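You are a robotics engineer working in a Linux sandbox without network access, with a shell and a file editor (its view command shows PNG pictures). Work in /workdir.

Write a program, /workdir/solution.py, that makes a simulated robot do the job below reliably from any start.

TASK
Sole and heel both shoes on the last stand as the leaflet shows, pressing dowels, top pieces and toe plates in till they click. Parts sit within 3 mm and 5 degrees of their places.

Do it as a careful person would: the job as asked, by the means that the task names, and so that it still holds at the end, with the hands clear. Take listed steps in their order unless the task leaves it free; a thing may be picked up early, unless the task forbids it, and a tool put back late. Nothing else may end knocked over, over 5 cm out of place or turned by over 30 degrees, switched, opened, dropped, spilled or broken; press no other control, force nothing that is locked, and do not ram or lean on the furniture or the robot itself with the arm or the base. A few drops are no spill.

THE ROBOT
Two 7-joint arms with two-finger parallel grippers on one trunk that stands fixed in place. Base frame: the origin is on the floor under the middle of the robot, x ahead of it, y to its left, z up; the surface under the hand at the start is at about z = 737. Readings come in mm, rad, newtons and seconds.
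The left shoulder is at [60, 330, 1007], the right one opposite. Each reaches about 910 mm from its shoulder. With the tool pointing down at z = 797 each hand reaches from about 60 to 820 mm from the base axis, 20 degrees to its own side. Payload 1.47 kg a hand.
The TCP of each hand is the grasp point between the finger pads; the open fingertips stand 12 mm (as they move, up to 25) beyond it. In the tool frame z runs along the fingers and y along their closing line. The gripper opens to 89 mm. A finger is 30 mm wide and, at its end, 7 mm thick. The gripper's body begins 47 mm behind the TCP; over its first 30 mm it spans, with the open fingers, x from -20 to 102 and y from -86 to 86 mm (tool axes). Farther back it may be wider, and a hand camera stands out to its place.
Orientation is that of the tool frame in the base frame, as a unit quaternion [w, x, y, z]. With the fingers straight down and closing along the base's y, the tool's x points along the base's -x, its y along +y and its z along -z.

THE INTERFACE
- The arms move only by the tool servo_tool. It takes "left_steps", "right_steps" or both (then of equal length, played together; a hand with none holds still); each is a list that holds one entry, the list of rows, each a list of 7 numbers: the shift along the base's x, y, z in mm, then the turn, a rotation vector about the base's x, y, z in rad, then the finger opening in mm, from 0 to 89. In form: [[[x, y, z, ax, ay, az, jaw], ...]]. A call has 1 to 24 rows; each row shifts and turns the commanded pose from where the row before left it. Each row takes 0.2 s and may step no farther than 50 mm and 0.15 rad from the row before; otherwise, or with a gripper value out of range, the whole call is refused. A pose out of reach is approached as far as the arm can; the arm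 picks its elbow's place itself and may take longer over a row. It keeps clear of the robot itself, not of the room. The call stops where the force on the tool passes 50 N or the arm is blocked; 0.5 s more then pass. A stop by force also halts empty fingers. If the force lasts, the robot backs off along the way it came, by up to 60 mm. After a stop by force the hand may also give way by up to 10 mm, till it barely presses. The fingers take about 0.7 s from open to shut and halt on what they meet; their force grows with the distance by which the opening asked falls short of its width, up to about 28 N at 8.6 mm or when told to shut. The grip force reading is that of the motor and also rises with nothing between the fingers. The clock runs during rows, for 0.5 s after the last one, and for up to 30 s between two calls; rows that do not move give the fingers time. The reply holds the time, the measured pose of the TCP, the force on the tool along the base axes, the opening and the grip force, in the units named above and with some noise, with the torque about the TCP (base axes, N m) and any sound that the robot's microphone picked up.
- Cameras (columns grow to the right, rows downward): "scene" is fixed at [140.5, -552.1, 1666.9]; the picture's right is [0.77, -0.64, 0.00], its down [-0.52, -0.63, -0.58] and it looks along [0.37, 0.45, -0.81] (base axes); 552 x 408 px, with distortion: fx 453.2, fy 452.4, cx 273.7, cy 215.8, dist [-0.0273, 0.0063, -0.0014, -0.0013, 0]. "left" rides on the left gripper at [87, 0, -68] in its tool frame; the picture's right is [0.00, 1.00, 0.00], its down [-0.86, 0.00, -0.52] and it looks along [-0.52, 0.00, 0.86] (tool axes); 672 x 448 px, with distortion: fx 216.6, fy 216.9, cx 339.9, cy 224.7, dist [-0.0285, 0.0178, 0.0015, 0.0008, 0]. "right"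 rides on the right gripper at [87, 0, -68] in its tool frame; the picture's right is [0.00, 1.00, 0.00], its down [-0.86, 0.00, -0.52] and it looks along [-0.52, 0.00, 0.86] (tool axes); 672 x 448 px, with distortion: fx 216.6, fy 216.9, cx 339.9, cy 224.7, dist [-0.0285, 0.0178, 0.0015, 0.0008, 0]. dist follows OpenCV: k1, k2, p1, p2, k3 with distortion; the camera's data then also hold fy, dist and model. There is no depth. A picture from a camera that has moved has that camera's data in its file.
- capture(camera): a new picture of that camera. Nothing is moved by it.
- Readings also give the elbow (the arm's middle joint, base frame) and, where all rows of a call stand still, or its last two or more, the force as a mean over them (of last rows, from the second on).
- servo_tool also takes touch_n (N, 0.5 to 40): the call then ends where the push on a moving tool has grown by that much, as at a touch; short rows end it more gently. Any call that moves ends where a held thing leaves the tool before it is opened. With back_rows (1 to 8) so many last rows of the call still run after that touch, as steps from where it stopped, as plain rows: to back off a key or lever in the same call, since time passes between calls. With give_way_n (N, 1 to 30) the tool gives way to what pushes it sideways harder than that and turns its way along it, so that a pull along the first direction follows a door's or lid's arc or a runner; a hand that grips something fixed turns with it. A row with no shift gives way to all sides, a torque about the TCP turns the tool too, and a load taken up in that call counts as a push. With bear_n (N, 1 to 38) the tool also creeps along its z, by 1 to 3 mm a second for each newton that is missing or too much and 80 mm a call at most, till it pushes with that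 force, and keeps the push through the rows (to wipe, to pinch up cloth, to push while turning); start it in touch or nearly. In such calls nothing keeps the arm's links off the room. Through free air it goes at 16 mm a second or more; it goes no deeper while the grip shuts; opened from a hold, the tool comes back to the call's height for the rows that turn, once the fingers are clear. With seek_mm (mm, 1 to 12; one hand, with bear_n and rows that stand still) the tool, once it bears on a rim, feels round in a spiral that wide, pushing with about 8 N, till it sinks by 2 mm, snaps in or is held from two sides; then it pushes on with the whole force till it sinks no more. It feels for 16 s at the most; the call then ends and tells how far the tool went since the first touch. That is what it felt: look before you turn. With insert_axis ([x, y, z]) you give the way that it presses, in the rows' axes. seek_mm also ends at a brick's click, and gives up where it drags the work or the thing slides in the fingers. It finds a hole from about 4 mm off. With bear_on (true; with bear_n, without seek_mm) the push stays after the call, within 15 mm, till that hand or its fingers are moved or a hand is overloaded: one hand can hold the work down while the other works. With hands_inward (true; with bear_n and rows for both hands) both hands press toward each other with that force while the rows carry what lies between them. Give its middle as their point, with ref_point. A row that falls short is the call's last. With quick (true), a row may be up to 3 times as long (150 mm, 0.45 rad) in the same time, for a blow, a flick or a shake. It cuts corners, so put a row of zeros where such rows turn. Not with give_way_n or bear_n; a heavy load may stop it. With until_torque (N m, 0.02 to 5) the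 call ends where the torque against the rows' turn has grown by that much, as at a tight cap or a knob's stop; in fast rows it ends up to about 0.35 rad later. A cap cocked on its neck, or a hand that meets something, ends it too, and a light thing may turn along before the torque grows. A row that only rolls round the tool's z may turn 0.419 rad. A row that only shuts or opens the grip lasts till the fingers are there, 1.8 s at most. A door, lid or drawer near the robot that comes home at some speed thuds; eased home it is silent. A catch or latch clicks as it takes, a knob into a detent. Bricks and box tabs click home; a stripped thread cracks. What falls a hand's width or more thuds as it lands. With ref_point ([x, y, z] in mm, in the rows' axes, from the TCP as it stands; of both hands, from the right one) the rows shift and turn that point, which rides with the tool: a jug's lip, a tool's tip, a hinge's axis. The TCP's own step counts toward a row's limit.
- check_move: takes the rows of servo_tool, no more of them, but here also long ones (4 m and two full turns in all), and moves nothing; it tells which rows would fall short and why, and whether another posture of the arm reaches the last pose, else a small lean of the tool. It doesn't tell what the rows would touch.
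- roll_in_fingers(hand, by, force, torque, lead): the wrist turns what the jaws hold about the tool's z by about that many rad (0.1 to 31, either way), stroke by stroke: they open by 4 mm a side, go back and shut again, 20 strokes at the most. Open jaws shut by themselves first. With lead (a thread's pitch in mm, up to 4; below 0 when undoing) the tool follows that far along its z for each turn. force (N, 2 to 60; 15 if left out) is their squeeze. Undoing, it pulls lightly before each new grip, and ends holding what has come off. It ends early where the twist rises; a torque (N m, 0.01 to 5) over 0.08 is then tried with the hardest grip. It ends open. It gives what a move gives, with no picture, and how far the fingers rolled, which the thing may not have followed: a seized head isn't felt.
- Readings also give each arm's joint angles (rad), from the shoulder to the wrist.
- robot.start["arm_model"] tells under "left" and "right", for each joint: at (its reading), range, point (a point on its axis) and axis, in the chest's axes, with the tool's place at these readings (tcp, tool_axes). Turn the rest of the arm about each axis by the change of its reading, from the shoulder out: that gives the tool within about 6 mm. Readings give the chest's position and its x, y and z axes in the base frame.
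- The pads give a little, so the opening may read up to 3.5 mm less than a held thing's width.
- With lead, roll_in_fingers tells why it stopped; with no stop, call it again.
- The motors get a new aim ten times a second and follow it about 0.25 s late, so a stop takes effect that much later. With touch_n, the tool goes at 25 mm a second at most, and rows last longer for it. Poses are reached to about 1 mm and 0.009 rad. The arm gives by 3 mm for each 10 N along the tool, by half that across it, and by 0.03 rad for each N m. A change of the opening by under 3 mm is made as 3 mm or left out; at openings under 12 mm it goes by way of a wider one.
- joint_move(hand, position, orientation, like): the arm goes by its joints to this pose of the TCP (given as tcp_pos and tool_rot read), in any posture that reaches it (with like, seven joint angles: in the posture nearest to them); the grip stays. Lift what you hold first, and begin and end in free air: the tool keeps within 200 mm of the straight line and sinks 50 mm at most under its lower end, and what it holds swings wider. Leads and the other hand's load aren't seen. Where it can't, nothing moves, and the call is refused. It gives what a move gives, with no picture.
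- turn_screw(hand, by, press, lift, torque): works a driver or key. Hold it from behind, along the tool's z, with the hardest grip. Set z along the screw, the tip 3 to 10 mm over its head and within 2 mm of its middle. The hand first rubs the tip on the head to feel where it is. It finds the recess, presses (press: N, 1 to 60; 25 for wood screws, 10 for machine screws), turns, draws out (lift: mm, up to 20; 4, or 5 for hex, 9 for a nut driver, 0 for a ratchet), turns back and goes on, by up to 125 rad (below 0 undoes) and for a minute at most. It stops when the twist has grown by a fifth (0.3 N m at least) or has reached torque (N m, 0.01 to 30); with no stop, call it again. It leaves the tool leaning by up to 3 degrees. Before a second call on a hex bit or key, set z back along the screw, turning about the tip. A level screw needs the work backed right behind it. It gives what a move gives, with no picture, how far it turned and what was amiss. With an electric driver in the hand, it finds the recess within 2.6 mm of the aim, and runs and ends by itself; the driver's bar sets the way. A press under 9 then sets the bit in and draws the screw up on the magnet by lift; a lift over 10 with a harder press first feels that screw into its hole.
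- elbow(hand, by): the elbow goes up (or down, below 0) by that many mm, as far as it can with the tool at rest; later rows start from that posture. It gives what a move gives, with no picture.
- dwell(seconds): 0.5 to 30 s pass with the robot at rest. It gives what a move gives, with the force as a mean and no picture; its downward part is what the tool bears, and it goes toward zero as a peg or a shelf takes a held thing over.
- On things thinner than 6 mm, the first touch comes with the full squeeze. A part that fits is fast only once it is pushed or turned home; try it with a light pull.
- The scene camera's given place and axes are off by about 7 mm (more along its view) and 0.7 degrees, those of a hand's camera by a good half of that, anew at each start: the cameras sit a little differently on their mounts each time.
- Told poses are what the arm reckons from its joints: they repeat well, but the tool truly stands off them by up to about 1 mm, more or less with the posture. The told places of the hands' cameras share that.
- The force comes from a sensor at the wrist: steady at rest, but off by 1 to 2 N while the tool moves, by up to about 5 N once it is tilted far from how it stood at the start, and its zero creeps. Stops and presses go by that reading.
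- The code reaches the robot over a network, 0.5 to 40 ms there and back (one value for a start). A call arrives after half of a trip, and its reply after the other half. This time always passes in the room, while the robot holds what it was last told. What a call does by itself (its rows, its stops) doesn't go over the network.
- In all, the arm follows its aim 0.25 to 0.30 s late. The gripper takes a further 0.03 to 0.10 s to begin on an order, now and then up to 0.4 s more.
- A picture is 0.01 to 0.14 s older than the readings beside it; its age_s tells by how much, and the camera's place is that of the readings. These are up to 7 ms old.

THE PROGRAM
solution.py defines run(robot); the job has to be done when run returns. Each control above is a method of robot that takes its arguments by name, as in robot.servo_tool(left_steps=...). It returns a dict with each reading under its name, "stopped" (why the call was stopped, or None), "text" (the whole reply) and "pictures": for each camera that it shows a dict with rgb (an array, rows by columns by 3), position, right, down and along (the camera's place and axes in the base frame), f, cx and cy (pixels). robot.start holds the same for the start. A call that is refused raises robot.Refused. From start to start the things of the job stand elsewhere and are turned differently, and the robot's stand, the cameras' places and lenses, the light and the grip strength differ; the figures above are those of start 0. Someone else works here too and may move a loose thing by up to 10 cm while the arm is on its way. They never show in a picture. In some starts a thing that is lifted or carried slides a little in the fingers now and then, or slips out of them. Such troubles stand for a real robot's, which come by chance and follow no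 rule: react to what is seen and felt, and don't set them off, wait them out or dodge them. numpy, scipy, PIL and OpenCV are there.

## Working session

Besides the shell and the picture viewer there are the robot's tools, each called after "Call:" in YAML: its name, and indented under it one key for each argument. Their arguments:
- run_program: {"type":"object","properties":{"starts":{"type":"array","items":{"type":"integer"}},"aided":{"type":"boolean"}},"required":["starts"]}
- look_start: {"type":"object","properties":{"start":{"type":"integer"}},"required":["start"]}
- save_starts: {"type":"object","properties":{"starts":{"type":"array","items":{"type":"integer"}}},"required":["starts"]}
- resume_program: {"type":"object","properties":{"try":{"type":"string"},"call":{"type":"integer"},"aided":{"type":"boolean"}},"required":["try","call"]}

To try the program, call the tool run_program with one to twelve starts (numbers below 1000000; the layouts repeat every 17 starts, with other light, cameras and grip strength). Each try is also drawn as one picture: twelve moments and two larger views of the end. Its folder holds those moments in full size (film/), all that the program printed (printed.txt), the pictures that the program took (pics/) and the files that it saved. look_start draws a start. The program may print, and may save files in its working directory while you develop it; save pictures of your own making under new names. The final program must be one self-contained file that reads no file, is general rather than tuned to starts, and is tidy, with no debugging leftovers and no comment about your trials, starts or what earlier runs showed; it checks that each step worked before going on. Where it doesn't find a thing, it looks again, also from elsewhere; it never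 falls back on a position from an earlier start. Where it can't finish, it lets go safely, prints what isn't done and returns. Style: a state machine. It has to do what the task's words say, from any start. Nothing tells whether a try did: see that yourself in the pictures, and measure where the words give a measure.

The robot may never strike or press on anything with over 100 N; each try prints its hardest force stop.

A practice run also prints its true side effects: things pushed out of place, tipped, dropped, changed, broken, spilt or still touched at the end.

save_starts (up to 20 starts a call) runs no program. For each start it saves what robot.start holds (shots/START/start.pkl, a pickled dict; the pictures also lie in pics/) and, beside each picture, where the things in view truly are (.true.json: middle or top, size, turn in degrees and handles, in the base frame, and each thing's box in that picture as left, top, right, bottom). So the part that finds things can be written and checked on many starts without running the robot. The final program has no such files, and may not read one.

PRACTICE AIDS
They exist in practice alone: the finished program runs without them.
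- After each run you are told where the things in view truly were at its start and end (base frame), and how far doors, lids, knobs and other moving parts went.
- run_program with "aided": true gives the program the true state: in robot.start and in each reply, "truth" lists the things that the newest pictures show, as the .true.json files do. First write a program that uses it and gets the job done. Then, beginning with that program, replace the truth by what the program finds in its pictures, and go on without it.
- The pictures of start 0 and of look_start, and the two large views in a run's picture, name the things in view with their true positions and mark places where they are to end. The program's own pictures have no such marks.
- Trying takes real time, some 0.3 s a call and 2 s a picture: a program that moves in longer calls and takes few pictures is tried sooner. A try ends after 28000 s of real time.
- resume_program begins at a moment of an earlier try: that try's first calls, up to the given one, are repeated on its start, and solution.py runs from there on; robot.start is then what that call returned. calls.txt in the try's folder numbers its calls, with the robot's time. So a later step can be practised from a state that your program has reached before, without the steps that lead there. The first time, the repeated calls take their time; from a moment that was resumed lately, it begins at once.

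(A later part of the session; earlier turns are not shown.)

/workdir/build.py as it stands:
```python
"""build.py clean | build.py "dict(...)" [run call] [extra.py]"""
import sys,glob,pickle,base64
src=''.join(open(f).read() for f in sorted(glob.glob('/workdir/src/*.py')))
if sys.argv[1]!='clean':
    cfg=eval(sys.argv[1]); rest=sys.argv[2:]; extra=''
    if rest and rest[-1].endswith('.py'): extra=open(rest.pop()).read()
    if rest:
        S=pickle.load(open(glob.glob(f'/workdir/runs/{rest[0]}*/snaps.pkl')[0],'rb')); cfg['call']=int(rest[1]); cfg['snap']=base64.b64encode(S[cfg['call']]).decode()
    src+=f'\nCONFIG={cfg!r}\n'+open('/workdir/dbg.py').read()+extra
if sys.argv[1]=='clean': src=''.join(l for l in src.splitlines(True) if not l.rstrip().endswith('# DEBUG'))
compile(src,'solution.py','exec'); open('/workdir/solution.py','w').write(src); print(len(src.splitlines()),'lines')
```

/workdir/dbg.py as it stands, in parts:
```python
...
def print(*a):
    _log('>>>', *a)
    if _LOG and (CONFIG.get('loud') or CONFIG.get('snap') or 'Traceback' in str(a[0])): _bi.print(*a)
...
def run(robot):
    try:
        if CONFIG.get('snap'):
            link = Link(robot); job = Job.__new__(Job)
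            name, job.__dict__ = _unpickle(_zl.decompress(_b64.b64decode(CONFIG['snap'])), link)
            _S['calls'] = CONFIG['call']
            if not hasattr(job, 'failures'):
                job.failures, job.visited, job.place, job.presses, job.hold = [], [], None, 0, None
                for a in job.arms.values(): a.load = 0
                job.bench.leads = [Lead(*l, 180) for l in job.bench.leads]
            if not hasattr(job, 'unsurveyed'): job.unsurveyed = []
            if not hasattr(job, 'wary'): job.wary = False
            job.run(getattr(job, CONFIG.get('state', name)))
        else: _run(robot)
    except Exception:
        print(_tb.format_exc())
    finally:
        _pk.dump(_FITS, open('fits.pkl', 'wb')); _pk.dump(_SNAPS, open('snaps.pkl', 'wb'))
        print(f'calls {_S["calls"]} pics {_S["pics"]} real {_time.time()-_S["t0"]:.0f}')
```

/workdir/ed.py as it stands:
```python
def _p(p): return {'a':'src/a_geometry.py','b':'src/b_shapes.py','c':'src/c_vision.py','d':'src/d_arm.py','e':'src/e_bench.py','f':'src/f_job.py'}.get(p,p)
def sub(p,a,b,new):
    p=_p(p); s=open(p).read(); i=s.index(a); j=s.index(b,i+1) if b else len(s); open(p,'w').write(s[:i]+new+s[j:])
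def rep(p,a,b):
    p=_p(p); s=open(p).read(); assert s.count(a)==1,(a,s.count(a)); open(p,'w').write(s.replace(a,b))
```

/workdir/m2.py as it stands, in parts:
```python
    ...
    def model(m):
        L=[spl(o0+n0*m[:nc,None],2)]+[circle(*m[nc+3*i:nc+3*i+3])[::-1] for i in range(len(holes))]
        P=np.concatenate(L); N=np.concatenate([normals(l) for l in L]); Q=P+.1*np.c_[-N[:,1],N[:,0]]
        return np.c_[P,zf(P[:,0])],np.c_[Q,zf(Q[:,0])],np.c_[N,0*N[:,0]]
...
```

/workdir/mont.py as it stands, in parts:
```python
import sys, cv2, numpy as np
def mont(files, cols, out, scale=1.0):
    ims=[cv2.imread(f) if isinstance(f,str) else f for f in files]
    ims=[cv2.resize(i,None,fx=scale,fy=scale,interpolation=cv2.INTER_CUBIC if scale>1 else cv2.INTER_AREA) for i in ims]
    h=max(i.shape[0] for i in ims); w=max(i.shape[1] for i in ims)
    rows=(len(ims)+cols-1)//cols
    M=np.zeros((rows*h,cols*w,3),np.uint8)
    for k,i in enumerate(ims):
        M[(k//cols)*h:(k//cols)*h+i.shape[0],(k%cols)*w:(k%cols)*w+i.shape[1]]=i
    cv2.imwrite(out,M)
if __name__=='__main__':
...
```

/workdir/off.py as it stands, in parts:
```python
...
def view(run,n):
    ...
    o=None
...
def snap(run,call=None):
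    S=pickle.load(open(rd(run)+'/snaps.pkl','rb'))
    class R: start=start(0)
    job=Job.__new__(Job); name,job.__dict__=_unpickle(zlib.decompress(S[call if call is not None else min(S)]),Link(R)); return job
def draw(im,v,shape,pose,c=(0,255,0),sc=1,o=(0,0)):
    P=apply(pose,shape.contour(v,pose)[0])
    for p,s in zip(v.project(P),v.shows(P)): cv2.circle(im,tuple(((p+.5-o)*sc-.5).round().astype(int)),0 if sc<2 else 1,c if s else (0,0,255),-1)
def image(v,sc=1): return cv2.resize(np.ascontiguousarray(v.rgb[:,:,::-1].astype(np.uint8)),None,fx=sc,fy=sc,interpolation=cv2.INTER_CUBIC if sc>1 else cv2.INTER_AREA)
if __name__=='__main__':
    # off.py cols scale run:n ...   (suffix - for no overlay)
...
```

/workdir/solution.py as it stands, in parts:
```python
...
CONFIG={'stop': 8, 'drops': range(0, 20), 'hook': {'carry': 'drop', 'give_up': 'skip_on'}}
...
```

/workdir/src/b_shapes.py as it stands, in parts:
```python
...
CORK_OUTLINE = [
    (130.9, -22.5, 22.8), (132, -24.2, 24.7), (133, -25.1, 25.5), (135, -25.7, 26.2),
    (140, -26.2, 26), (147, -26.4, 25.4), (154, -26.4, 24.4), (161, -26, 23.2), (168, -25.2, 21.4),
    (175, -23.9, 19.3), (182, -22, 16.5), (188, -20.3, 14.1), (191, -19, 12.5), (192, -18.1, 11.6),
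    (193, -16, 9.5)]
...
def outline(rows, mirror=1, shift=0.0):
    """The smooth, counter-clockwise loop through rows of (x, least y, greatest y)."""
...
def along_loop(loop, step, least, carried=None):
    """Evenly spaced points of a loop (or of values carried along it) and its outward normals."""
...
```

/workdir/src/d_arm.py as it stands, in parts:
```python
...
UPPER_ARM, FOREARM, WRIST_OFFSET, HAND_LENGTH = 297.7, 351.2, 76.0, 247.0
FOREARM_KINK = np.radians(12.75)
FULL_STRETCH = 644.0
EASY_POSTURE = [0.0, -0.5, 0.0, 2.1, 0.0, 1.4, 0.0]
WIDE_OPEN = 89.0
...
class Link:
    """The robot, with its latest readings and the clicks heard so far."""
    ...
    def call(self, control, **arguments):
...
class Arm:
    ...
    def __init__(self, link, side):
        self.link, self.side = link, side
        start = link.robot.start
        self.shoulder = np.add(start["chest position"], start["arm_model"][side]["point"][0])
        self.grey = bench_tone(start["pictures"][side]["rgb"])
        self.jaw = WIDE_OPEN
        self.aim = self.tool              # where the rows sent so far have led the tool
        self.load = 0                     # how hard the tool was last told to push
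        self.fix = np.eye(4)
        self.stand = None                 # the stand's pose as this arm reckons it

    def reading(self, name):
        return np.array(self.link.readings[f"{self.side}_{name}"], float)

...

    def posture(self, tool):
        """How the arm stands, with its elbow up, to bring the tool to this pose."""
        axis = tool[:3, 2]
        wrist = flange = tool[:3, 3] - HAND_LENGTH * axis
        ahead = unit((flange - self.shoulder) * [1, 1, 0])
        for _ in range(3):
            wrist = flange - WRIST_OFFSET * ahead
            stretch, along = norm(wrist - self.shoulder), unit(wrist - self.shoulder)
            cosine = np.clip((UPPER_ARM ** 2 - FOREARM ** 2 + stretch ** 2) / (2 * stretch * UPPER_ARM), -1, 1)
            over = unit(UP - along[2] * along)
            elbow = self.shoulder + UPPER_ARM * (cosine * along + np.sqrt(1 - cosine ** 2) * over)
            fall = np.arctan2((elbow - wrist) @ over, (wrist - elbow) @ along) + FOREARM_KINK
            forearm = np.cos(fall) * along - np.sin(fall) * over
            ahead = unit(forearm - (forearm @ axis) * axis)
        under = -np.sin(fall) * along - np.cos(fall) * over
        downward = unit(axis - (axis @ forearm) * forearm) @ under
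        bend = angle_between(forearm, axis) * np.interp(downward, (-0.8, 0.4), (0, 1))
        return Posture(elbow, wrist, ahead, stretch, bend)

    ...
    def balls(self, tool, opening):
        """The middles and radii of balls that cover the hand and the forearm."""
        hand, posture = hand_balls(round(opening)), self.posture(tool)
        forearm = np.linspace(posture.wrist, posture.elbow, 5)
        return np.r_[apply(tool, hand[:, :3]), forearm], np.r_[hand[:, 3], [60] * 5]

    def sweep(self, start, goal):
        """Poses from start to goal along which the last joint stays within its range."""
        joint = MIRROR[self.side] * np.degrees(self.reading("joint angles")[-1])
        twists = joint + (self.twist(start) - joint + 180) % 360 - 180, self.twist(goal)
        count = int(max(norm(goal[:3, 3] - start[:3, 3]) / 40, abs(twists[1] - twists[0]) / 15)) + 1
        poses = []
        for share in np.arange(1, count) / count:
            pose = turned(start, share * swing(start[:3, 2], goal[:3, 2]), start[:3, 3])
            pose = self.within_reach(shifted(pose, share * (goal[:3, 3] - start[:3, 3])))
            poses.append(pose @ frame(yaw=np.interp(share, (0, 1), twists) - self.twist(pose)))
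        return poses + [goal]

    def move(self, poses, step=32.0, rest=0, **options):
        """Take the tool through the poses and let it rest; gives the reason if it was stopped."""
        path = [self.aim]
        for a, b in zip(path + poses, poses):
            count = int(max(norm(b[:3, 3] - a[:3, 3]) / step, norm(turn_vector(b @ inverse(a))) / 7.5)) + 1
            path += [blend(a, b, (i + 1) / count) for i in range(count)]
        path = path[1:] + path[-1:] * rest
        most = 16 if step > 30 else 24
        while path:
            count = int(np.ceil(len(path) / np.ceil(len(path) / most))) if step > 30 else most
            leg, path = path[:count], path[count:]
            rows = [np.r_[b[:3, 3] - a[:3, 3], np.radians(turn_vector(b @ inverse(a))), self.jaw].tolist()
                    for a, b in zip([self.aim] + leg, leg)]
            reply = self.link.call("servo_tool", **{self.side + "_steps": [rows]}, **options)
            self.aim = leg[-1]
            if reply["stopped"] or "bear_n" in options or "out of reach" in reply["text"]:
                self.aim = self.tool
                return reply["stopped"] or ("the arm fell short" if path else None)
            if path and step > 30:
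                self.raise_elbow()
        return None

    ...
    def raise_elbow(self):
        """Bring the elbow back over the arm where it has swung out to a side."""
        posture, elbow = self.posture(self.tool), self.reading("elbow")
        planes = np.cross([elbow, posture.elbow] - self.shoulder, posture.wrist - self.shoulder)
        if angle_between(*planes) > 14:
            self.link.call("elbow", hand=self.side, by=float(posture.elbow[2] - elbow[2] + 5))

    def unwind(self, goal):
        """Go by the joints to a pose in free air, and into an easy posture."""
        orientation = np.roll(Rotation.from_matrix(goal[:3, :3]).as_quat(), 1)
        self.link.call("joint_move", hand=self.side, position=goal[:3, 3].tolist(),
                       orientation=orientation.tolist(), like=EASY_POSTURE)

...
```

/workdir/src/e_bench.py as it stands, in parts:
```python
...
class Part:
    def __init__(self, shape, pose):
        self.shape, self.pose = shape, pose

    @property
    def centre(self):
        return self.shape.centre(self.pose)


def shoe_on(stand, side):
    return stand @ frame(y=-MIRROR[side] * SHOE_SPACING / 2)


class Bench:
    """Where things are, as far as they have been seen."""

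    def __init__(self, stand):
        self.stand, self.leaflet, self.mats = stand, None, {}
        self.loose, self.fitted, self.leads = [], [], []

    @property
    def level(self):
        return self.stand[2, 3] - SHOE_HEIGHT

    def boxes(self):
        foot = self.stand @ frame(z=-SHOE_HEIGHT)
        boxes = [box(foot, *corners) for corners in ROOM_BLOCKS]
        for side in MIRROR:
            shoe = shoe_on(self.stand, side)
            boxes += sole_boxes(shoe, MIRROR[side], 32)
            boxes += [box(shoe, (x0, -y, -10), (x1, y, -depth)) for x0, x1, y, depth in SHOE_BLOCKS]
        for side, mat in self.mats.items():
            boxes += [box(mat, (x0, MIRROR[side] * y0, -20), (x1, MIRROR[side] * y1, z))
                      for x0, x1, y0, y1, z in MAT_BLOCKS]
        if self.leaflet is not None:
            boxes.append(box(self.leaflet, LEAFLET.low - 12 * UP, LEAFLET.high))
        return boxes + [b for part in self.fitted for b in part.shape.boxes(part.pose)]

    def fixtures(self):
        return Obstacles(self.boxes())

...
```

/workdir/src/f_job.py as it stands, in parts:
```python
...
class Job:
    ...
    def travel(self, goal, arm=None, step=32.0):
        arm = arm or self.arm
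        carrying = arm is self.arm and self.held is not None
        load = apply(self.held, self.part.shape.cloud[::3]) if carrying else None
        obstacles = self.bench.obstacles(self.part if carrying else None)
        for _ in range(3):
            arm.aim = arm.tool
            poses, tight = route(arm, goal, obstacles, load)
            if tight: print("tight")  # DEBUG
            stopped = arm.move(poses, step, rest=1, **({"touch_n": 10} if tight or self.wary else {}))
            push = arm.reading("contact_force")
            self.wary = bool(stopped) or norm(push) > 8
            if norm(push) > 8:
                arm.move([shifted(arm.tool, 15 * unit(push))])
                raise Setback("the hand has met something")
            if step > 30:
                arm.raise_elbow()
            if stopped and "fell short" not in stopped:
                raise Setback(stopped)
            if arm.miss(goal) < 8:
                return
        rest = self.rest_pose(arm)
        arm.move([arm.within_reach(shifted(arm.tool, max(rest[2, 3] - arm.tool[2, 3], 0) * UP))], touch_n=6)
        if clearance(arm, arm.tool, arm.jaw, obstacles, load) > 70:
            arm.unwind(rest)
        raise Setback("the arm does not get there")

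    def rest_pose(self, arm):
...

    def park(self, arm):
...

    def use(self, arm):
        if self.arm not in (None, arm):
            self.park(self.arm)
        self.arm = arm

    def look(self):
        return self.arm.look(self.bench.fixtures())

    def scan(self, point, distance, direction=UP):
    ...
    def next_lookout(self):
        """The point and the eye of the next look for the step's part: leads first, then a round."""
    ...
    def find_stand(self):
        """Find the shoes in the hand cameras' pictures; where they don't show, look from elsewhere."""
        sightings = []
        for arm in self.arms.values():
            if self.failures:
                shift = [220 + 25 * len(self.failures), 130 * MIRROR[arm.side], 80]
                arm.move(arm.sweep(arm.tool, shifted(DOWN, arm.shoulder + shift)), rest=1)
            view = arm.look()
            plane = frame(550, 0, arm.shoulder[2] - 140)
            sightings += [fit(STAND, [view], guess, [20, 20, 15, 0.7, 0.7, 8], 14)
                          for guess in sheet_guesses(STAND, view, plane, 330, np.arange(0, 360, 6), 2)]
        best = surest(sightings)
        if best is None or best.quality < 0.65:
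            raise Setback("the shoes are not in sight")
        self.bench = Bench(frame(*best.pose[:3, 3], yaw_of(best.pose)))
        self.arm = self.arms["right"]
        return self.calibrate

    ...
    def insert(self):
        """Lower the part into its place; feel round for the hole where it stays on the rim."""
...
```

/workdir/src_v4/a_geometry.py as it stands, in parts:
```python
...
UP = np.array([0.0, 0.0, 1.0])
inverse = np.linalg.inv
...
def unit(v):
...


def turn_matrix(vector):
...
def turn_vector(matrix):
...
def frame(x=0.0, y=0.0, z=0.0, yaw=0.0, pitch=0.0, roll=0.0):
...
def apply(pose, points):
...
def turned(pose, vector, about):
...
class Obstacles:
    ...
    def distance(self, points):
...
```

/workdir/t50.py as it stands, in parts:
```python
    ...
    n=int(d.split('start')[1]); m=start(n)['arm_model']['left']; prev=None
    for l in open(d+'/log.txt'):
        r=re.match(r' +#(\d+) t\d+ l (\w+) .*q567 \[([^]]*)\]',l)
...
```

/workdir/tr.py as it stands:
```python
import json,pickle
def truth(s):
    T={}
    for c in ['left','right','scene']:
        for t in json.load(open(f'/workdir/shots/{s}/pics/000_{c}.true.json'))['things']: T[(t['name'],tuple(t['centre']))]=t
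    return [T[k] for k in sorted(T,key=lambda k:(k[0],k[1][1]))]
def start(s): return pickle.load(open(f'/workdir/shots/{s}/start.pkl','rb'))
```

```bash
cd /workdir && cp -r src src_v5 && python3 - <<'EOF'
from ed import *
rep('d','''        self.shoulder = np.add(start["chest position"], start["arm_model"][side]["point"][0])
''','''        self.model, self.chest = start["arm_model"][side], frame(*start["chest position"])
        self.shoulder = apply(self.chest, self.model["point"][0])
''')
rep('d','''        self.stand = None                 # the stand's pose as this arm reckons it
''','''        self.stand = None                 # the stand's pose as this arm reckons it
        self.room = None                  # the walls and the bench, once they are known
''')
rep('d','''    def posture(self, tool):
''','''    @property
    def joints(self):
        return np.degrees(self.reading("joint angles"))

    def chain(self, joints):
        """The places and axes of the joints at these angles, and the TCP's place."""
        pose, places, axes = self.chest, [], []
        for angle, place, axis in zip(joints - np.degrees(self.model["at"]), self.model["point"], self.model["axis"]):
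            places.append(apply(pose, place))
            axes.append(pose[:3, :3] @ axis)
            pose = turned(pose, angle * axes[-1], places[-1])
        return np.array(places), np.array(axes), apply(pose, self.model["tcp"])

    def elbow_drift(self, joints):
        """How far the elbow has swung out to a side, as a share of what is safe."""
        elbow, wrist = self.chain(joints)[0][3:5]
        aside = abs((elbow - self.shoulder) @ unit(np.cross(UP, wrist - self.shoulder)))
        gap = self.room.distance(elbow[None])[0] - ELBOW_RADIUS if self.room else 30
        return max(aside / 90, min(aside / 25, 1 - gap / 90))

    def safe_rows(self, path):
        """How many of the poses the arm can follow, with the least motion, before its elbow drifts too far."""
        joints = self.joints
        for count, (a, b) in enumerate(zip([self.aim] + path, path)):
            places, axes, tcp = self.chain(joints)
            slopes = np.c_[np.radians(np.cross(axes, tcp - places)), axes].T
            joints = joints + np.linalg.pinv(slopes) @ np.r_[(b - a)[:3, 3], turn_vector(b @ inverse(a))]
            if count > 1 and self.elbow_drift(joints) > 1:
                return count
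        return len(path)

    def posture(self, tool):
''')
rep('d','''np.r_[hand[:, 3], [60] * 5]''','''np.r_[hand[:, 3], [60] * 4, ELBOW_RADIUS]''')
rep('d','''FOREARM_KINK = np.radians(12.75)
''','''FOREARM_KINK = np.radians(12.75)
ELBOW_RADIUS = 150.0
''')
rep('d','''np.degrees(self.reading("joint angles")[-1])''','''self.joints[-1]''')
rep('d','''        most = 16 if step > 30 else 24
        while path:
            count = int(np.ceil(len(path) / np.ceil(len(path) / most))) if step > 30 else most
''','''        while path:
            count = self.safe_rows(path[:24]) if step > 30 else 24
''')
sub('d','''        posture, elbow = self.posture(self.tool), self.reading("elbow")''','''    def unwind''','''        for _ in range(3):
            if self.elbow_drift(self.joints) > 0.6:
                lacking = (self.posture(self.tool).elbow - self.reading("elbow"))[2]
                self.link.call("elbow", hand=self.side, by=float(max(lacking, 0) + 10))

''')
rep('f','''        self.arm = self.arms["right"]
''','''        for arm in self.arms.values():
            arm.room = self.bench.fixtures()
        self.arm = self.arms["right"]
''')
rep('f','''            self.park(self.arm)
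        self.arm = arm
''','''            self.park(self.arm)
        self.arm = arm
        if abs(arm.joints[[0, 2, 4]]).max() > 110:
            self.park(arm)
            arm.unwind(self.rest_pose(arm))
''')
rep('dbg.py','''            if not hasattr(job, 'wary'): job.wary = False
''','''            if not hasattr(job, 'wary'): job.wary = False
            for a in job.arms.values():
                if not hasattr(a, 'model'): a.model, a.chest, a.room = CONFIG['models'][a.side], frame(0, 0, 1007), job.bench.fixtures()
''')
rep('build.py','''cfg['call']=int(rest[1]);''','''cfg['call']=int(rest[1]); import tr; cfg['models']=tr.start(0)['arm_model'];''')
rep('off.py','''Link(R)); return job''','''Link(R))
    for a in job.arms.values():
        if not hasattr(a,'model'): a.model,a.chest,a.room=R.start['arm_model'][a.side],frame(0,0,1007),job.bench.fixtures()
    return job''')
EOF
python3 - <<'EOF'
import sys; sys.path.insert(0,'/workdir')
from tr import *
for n in range(0,34,3): s=start(n); print(n,s['chest position'],s['chest axes'][0],s['left_tcp_pos'],s['left_elbow'],[round(x*57.3) for x in s['left_joint angles']],[round(x*57.3) for x in s['right_joint angles']])
EOF
cat t22.py
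```

```text
0 [0.1, -0.0, 1007.0] [1.0, -0.0004, 0.0] [381.0, 89.0, 1107.0] [51.1, 355.1, 1304.2] [49, -15, -10, 109, -3, 85, -141] [65, -29, -36, 121, -17, 84, -146]
3 [0.1, 0.1, 1006.9] [1.0, -0.0003, 0.0] [359.0, 155.1, 1095.0] [38.1, 430.0, 1285.9] [65, -29, -26, 120, -12, 87, -137] [86, -46, -44, 117, -30, 98, -134]
6 [-0.2, -0.1, 1007.1] [1.0, -0.0002, 0.0] [406.2, 222.2, 1121.1] [99.1, 491.2, 1254.1] [90, -40, -47, 111, -28, 98, -134] [56, -21, -18, 113, -6, 86, -140]
9 [-0.1, -0.0, 1007.0] [1.0, -0.0003, 0.0] [427.8, 177.2, 1078.7] [72.0, 411.1, 1293.0] [73, -22, -41, 114, -14, 83, -144] [92, -33, -58, 114, -28, 85, -139]
12 [0.1, 0.0, 1007.1] [1.0, 0.0, 0.0] [462.8, 7.1, 1056.8] [132.8, 279.0, 1291.2] [28, 7, 12, 93, -1, 79, -140] [-60, -30, 40, 124, 19, 80, 153]
15 [-0.1, 0.2, 1007.1] [1.0, -0.0001, 0.0] [360.5, 153.7, 1127.3] [8.1, 380.0, 1296.1] [39, -24, -7, 114, -3, 90, -147] [57, -22, -19, 113, -7, 88, -140]
18 [0.1, -0.1, 1007.1] [1.0, 0.0, 0.0] [418.1, 197.6, 1102.0] [112.1, 477.8, 1259.9] [94, -37, -51, 112, -28, 94, -133] [92, -31, -54, 117, -25, 83, -135]
21 [-0.1, 0.1, 1007.0] [1.0, -0.0002, 0.0] [388.1, 51.6, 1053.6] [61.1, 325.9, 1305.1] [37, -10, 3, 113, 1, 77, -140] [69, -43, -50, 125, -32, 87, -150]
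24 [-0.0, 0.1, 1007.0] [1.0, 0.0001, 0.0] [387.3, 60.4, 1053.1] [56.0, 331.0, 1304.9] [37, -11, 2, 114, 0, 76, -140] [89, -40, -51, 120, -30, 89, -133]
27 [-0.2, 0.1, 1006.9] [1.0, -0.0001, 0.0] [370.5, 126.7, 1110.6] [32.1, 379.0, 1298.8] [49, -21, -12, 114, -4, 87, -143] [58, -19, -19, 105, -6, 93, -140]
30 [0.1, 0.1, 1006.9] [1.0, 0.0, 0.0] [446.6, 121.6, 1055.1] [77.1, 335.0, 1304.0] [48, -8, -18, 111, -3, 77, -150] [65, -31, -37, 126, -18, 80, -145]
33 [0.2, -0.0, 1007.0] [1.0, -0.0002, 0.0] [463.0, 1.8, 1106.3] [141.1, 273.1, 1287.9] [29, 9, 12, 83, -2, 88, -140] [-63, -45, 37, 122, 25, 96, 148]
from t20 import *
for L in range(17):
    job=mk(L); o=[]; all_=leaflet_steps()
    for i,st in enumerate(all_[:18]):
        job.steps=all_[i:]; job.use=lambda a:None; t=time.time()
        import off; lg=off._log; off._log=lambda *a:None
        try: job.plan()
        except Setback: o.append(f'{i}:NONE'); continue
        finally: off._log=lg
        h=job.hold; o.append(f'{h.arm.side[0]}{h.cost:.0f}'+(f'/{job.errand}{(h.put-h.pick)[:2,3].round()}{tuple(map(int,h.manner))}' if job.errand!='insert' else ''))
        job.part.pose=job.shoe@st.place; job.bench.loose.remove(job.part); job.bench.fitted.append(job.part)
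    print(L,*o)
```

```bash
cd /workdir && python3 - <<'EOF'
from ed import *
rep('f','arm.joints[[0, 2, 4]]','arm.joints[[0, 2]]')
EOF
python3 t22.py 2>&1 | cut -c1-200; python3 off.py 3 0.9 036/3:45- 111- 036/2:55- 148- 23- 036/1:25- 036/9:35- 036/16:82- 114-
```

```text
>>> 0 r74 l70 l58 r64 r67 r68 l62 l63 l64 r66 r59 l46 l45 r57 r69 l49 l60 r74
>>> 1 r77 l72 l62 r71 r63 r65 l68 l69 l40 r113 r66 l45 l46 r64 l75 l90 l66 r97
>>> 2 r81 l78 l68 r69 r71 r73 l74 l76 l64 r52 r51 l59 l60 r49 r58 l62 l67 r75
>>> 3 r72 l74 l70 r59 r62 r65 l76 l79 l54 r56 r54 l51 l59 r53 r55 l53 l63 r60
>>> 4 r73 l72 l60 r61 r65 r67 l60 l63 l64 r81 r48 l57 l56 r47 r54 l62 l66 r65
>>> 5 r71 l78 l66 r60 r64 r66 l69 l71 l84 r55 r49 l55 l55 r49 r54 l56 l68 r64
>>> 6 r73 l69 l63 r124 r67 r69 l69 l70 l37 r71 l64 l46 l49 r90 r68 r100 l59 r70
>>> 7 r77 l71 l59 r64 r67 r68 l64 l65 l104 r61 r55 l50 l50 r53 r68 l55 l63 r75
>>> 8 r77 l68 l63 r83 r71 r73 l69 l71 l131 r66 l63 l46 l50 r63 r63 r84 l58 r65
>>> 9 r68 l69 l53 r63 r66 r67 l60 l71 l55 r89 r59 l44 l54 r60 r60 l45 l59 r63
>>> 10 r72 l73 l67 r99 r64 r66 l73 l75 l42 r67 r65 l46 l55 r65 r65 l50 l61 r67
>>> 11 r76 l70 l59 r67 r68 r69 l59 l62 l100 r55 r52 l56 l55 r47 l78 r116 l58 r93
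>>> 12 r79 l75 l73 r69 r73 r73 l69 l70 l73 r41 r54 l69 l69 r51 r66 l72 l74 r75
>>> 13 r69 l68 l58 r59 r63 r65 l63 l64 l88 r93 r54 l49 l49 r54 r56 l50 l58 r59
>>> 14 r72 l72 l59 r64 r70 r71 l62 l64 l46 r62 r60 l44 l44 r60 r61 l46 l61 r64
>>> 15 r73 l72 l62 r70 r66 r67 l67 l67 l57 r113 l66 l47 l44 r66 r66 l90 l61 r75
>>> 16 r74 l79 l68 r63 r67 r68 l68 l71 r86 r46 r46 l65 l64 r44 r59 l68 l70 r70
```

View /workdir/v/a.png

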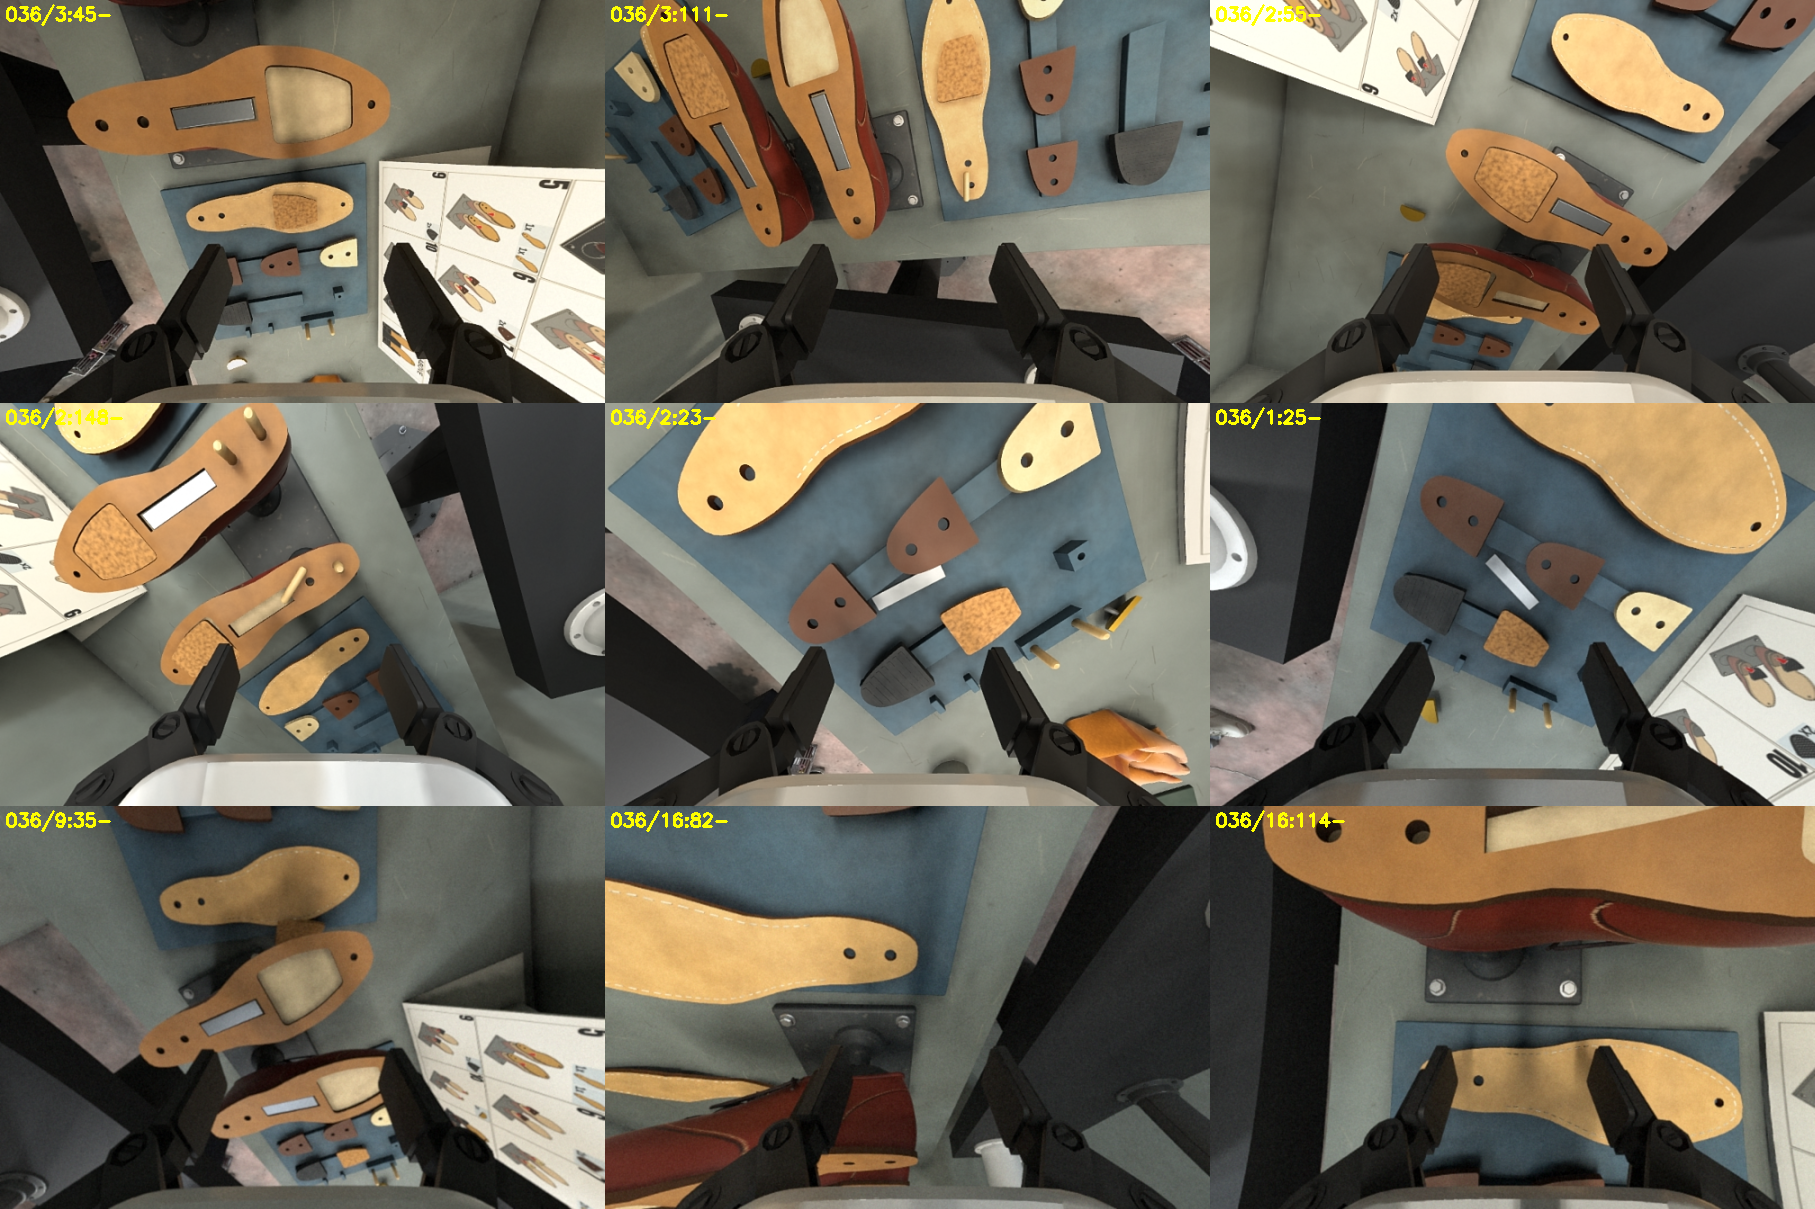

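```bash
cd /workdir && python3 -c "
from tr import *
seen=set()
for t in truth(16):
    if t['name'] not in seen: print({k:v for k,v in t.items() if k not in ('box',)})
    seen.add(t['name'])
" | cut -c1-260; python3 - <<'EOF'
import sys; sys.path.insert(0,'/workdir')
from off import *
from scipy.spatial import cKDTree
a=along_loop(outline(CORK_OUTLINE,1),0.2,10)[0]; b=along_loop(outline(CORK_OUTLINE,-1),1,10)[0]; T=cKDTree(a)
def d(x): return T.query((b-[162,0])@turn_matrix([0,0,x[2]])[:2,:2].T+[162,0]+x[:2])[0]
r=minimize(lambda x:(d(x)**2).sum(),[0,0,0],method='Nelder-Mead',options=dict(initial_simplex=np.r_[[[0,0,0]],3*np.eye(3)])); print(r.x,d(r.x).max(),d(r.x).mean())
EOF
```

```text
{'name': 'cork filler', 'centre': [446.0, -445.0, 760.0], 'size': [62.0, 52.0, 4.0], 'yaw': -1.0, 'tilt': 0, 'foot_top_z': [759.0, 762.0]}
{'name': 'dark heel lift', 'centre': [445.0, -358.0, 762.0], 'size': [64.0, 54.0, 6.0], 'yaw': -1.0, 'tilt': 0, 'foot_top_z': [759.0, 765.0]}
{'name': 'heel dowel', 'centre': [515.0, -508.0, 770.0], 'size': [8.0, 8.0, 40.0], 'yaw': -1.0, 'tilt': 0, 'foot_top_z': [750.0, 790.0]}
{'name': 'leather sole', 'centre': [448.0, -258.0, 769.0], 'size': [245.0, 78.0, 20.0], 'yaw': -1.0, 'tilt': 0, 'foot_top_z': [759.0, 779.0]}
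{'name': 'pale heel lift', 'centre': [545.0, -361.0, 762.0], 'size': [64.0, 54.0, 6.0], 'yaw': -1.0, 'tilt': 0, 'foot_top_z': [759.0, 765.0]}
{'name': 'rubber top piece', 'centre': [343.0, -444.0, 763.0], 'size': [64.0, 54.0, 9.0], 'yaw': -1.0, 'tilt': 0, 'foot_top_z': [759.0, 767.0]}
{'name': 'steel shank', 'centre': [377.0, -506.0, 760.0], 'size': [67.0, 15.0, 4.0], 'yaw': -1.0, 'tilt': 0, 'foot_top_z': [759.0, 762.0]}
{'name': 'toe plate', 'centre': [329.0, -582.0, 749.0], 'size': [21.0, 40.0, 16.0], 'yaw': -113.0, 'tilt': 0, 'foot_top_z': [741.0, 757.0]}
>>> [-0.07 -3.28 -6.23] 2.481131438812798 0.7936263624468606
```

```bash
cd /workdir && cat > dr.py <<'EOF'
# list of searches after drops: (run, step, call, shape name, views, found)
from off import *
import re
def searches(pat):
    out=[]
    for d in sorted(glob.glob(f'/workdir/runs/{pat}_start*'),key=lambda d:int(d.split('start')[1])):
        run=d.split('/')[-1].replace('_start','/'); st=None; nth={}
        for l in open(d+'/log.txt'):
            m=re.match(r'== (\w+) \[(\d+)\] (.*) (left|right) call (\d+)',l)
            if m: st=m.groups()
            if l.startswith('>>> DROP') or 'left the tool; the' in l and l.startswith('>>>'): nth[st[1]]=0
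            m=re.match(r'  locate (.*) v\[(\d+), (\d+)\] \S+ ?(.*)',l)
            if m and st[0]=='search' and m[1]==st[2]:
                k=nth.get(st[1],100); nth[st[1]]=k+1
                out.append(dict(run=run,step=int(st[1]),call=int(st[4]),name=m[1],views=(int(m[2]),int(m[3])),found=m[4],nth=k))
    return out
def load(c):
    job=snap(c['run'],c['call']); point,eye=job.next_lookout(); return job,[view(c['run'],n) for n in c['views']],point
if __name__=='__main__':
    S=searches(sys.argv[1]); print(len(S))
    from collections import Counter
    print(Counter((c['run'],c['step'],c['name']) for c in S).most_common(40))
EOF
python3 dr.py 036
```

```text
>>> 665
>>> [(('036/15', 7, 'dowel'), 71), (('036/1', 5, 'dowel'), 68), (('036/9', 6, 'dowel'), 56), (('036/12', 5, 'dowel'), 48), (('036/16', 1, 'shank'), 40), (('036/2', 7, 'dowel'), 36), (('036/2', 3, 'cork filler'), 33), (('036/9', 2, 'cork filler'), 33), (('036/3', 3, 'cork filler'), 32), (('036/3', 4, 'dowel'), 32), (('036/3', 5, 'dowel'), 28), (('036/16', 0, 'shank'), 28), (('036/16', 2, 'cork filler'), 28), (('036/12', 1, 'shank'), 22), (('036/4', 6, 'dowel'), 13), (('036/1', 1, 'shank'), 10), (('036/2', 1, 'shank'), 9), (('036/4', 5, 'dowel'), 8), (('036/4', 7, 'dowel'), 8), (('036/16', 3, 'cork filler'), 8), (('036/15', 4, 'dowel'), 6), (('036/15', 5, 'dowel'), 6), (('036/2', 2, 'cork filler'), 3), (('036/3', 1, 'shank'), 2), (('036/4', 0, 'shank'), 2), (('036/4', 1, 'shank'), 2), (('036/4', 4, 'dowel'), 2), (('036/9', 1, 'shank'), 2), (('036/12', 0, 'shank'), 2), (('036/12', 3, 'cork filler'), 2), (('036/12', 4, 'dowel'), 2), (('036/15', 1, 'shank'), 2), (('036/1', 0, 'shank'), 1), (('036/1', 2, 'cork filler'), 1), (('036/1', 3, 'cork filler'), 1), (('036/1', 4, 'dowel'), 1), (('036/2', 0, 'shank'), 1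), (('036/2', 4, 'dowel'), 1), (('036/2', 5, 'dowel'), 1), (('036/2', 6, 'dowel'), 1)]
```

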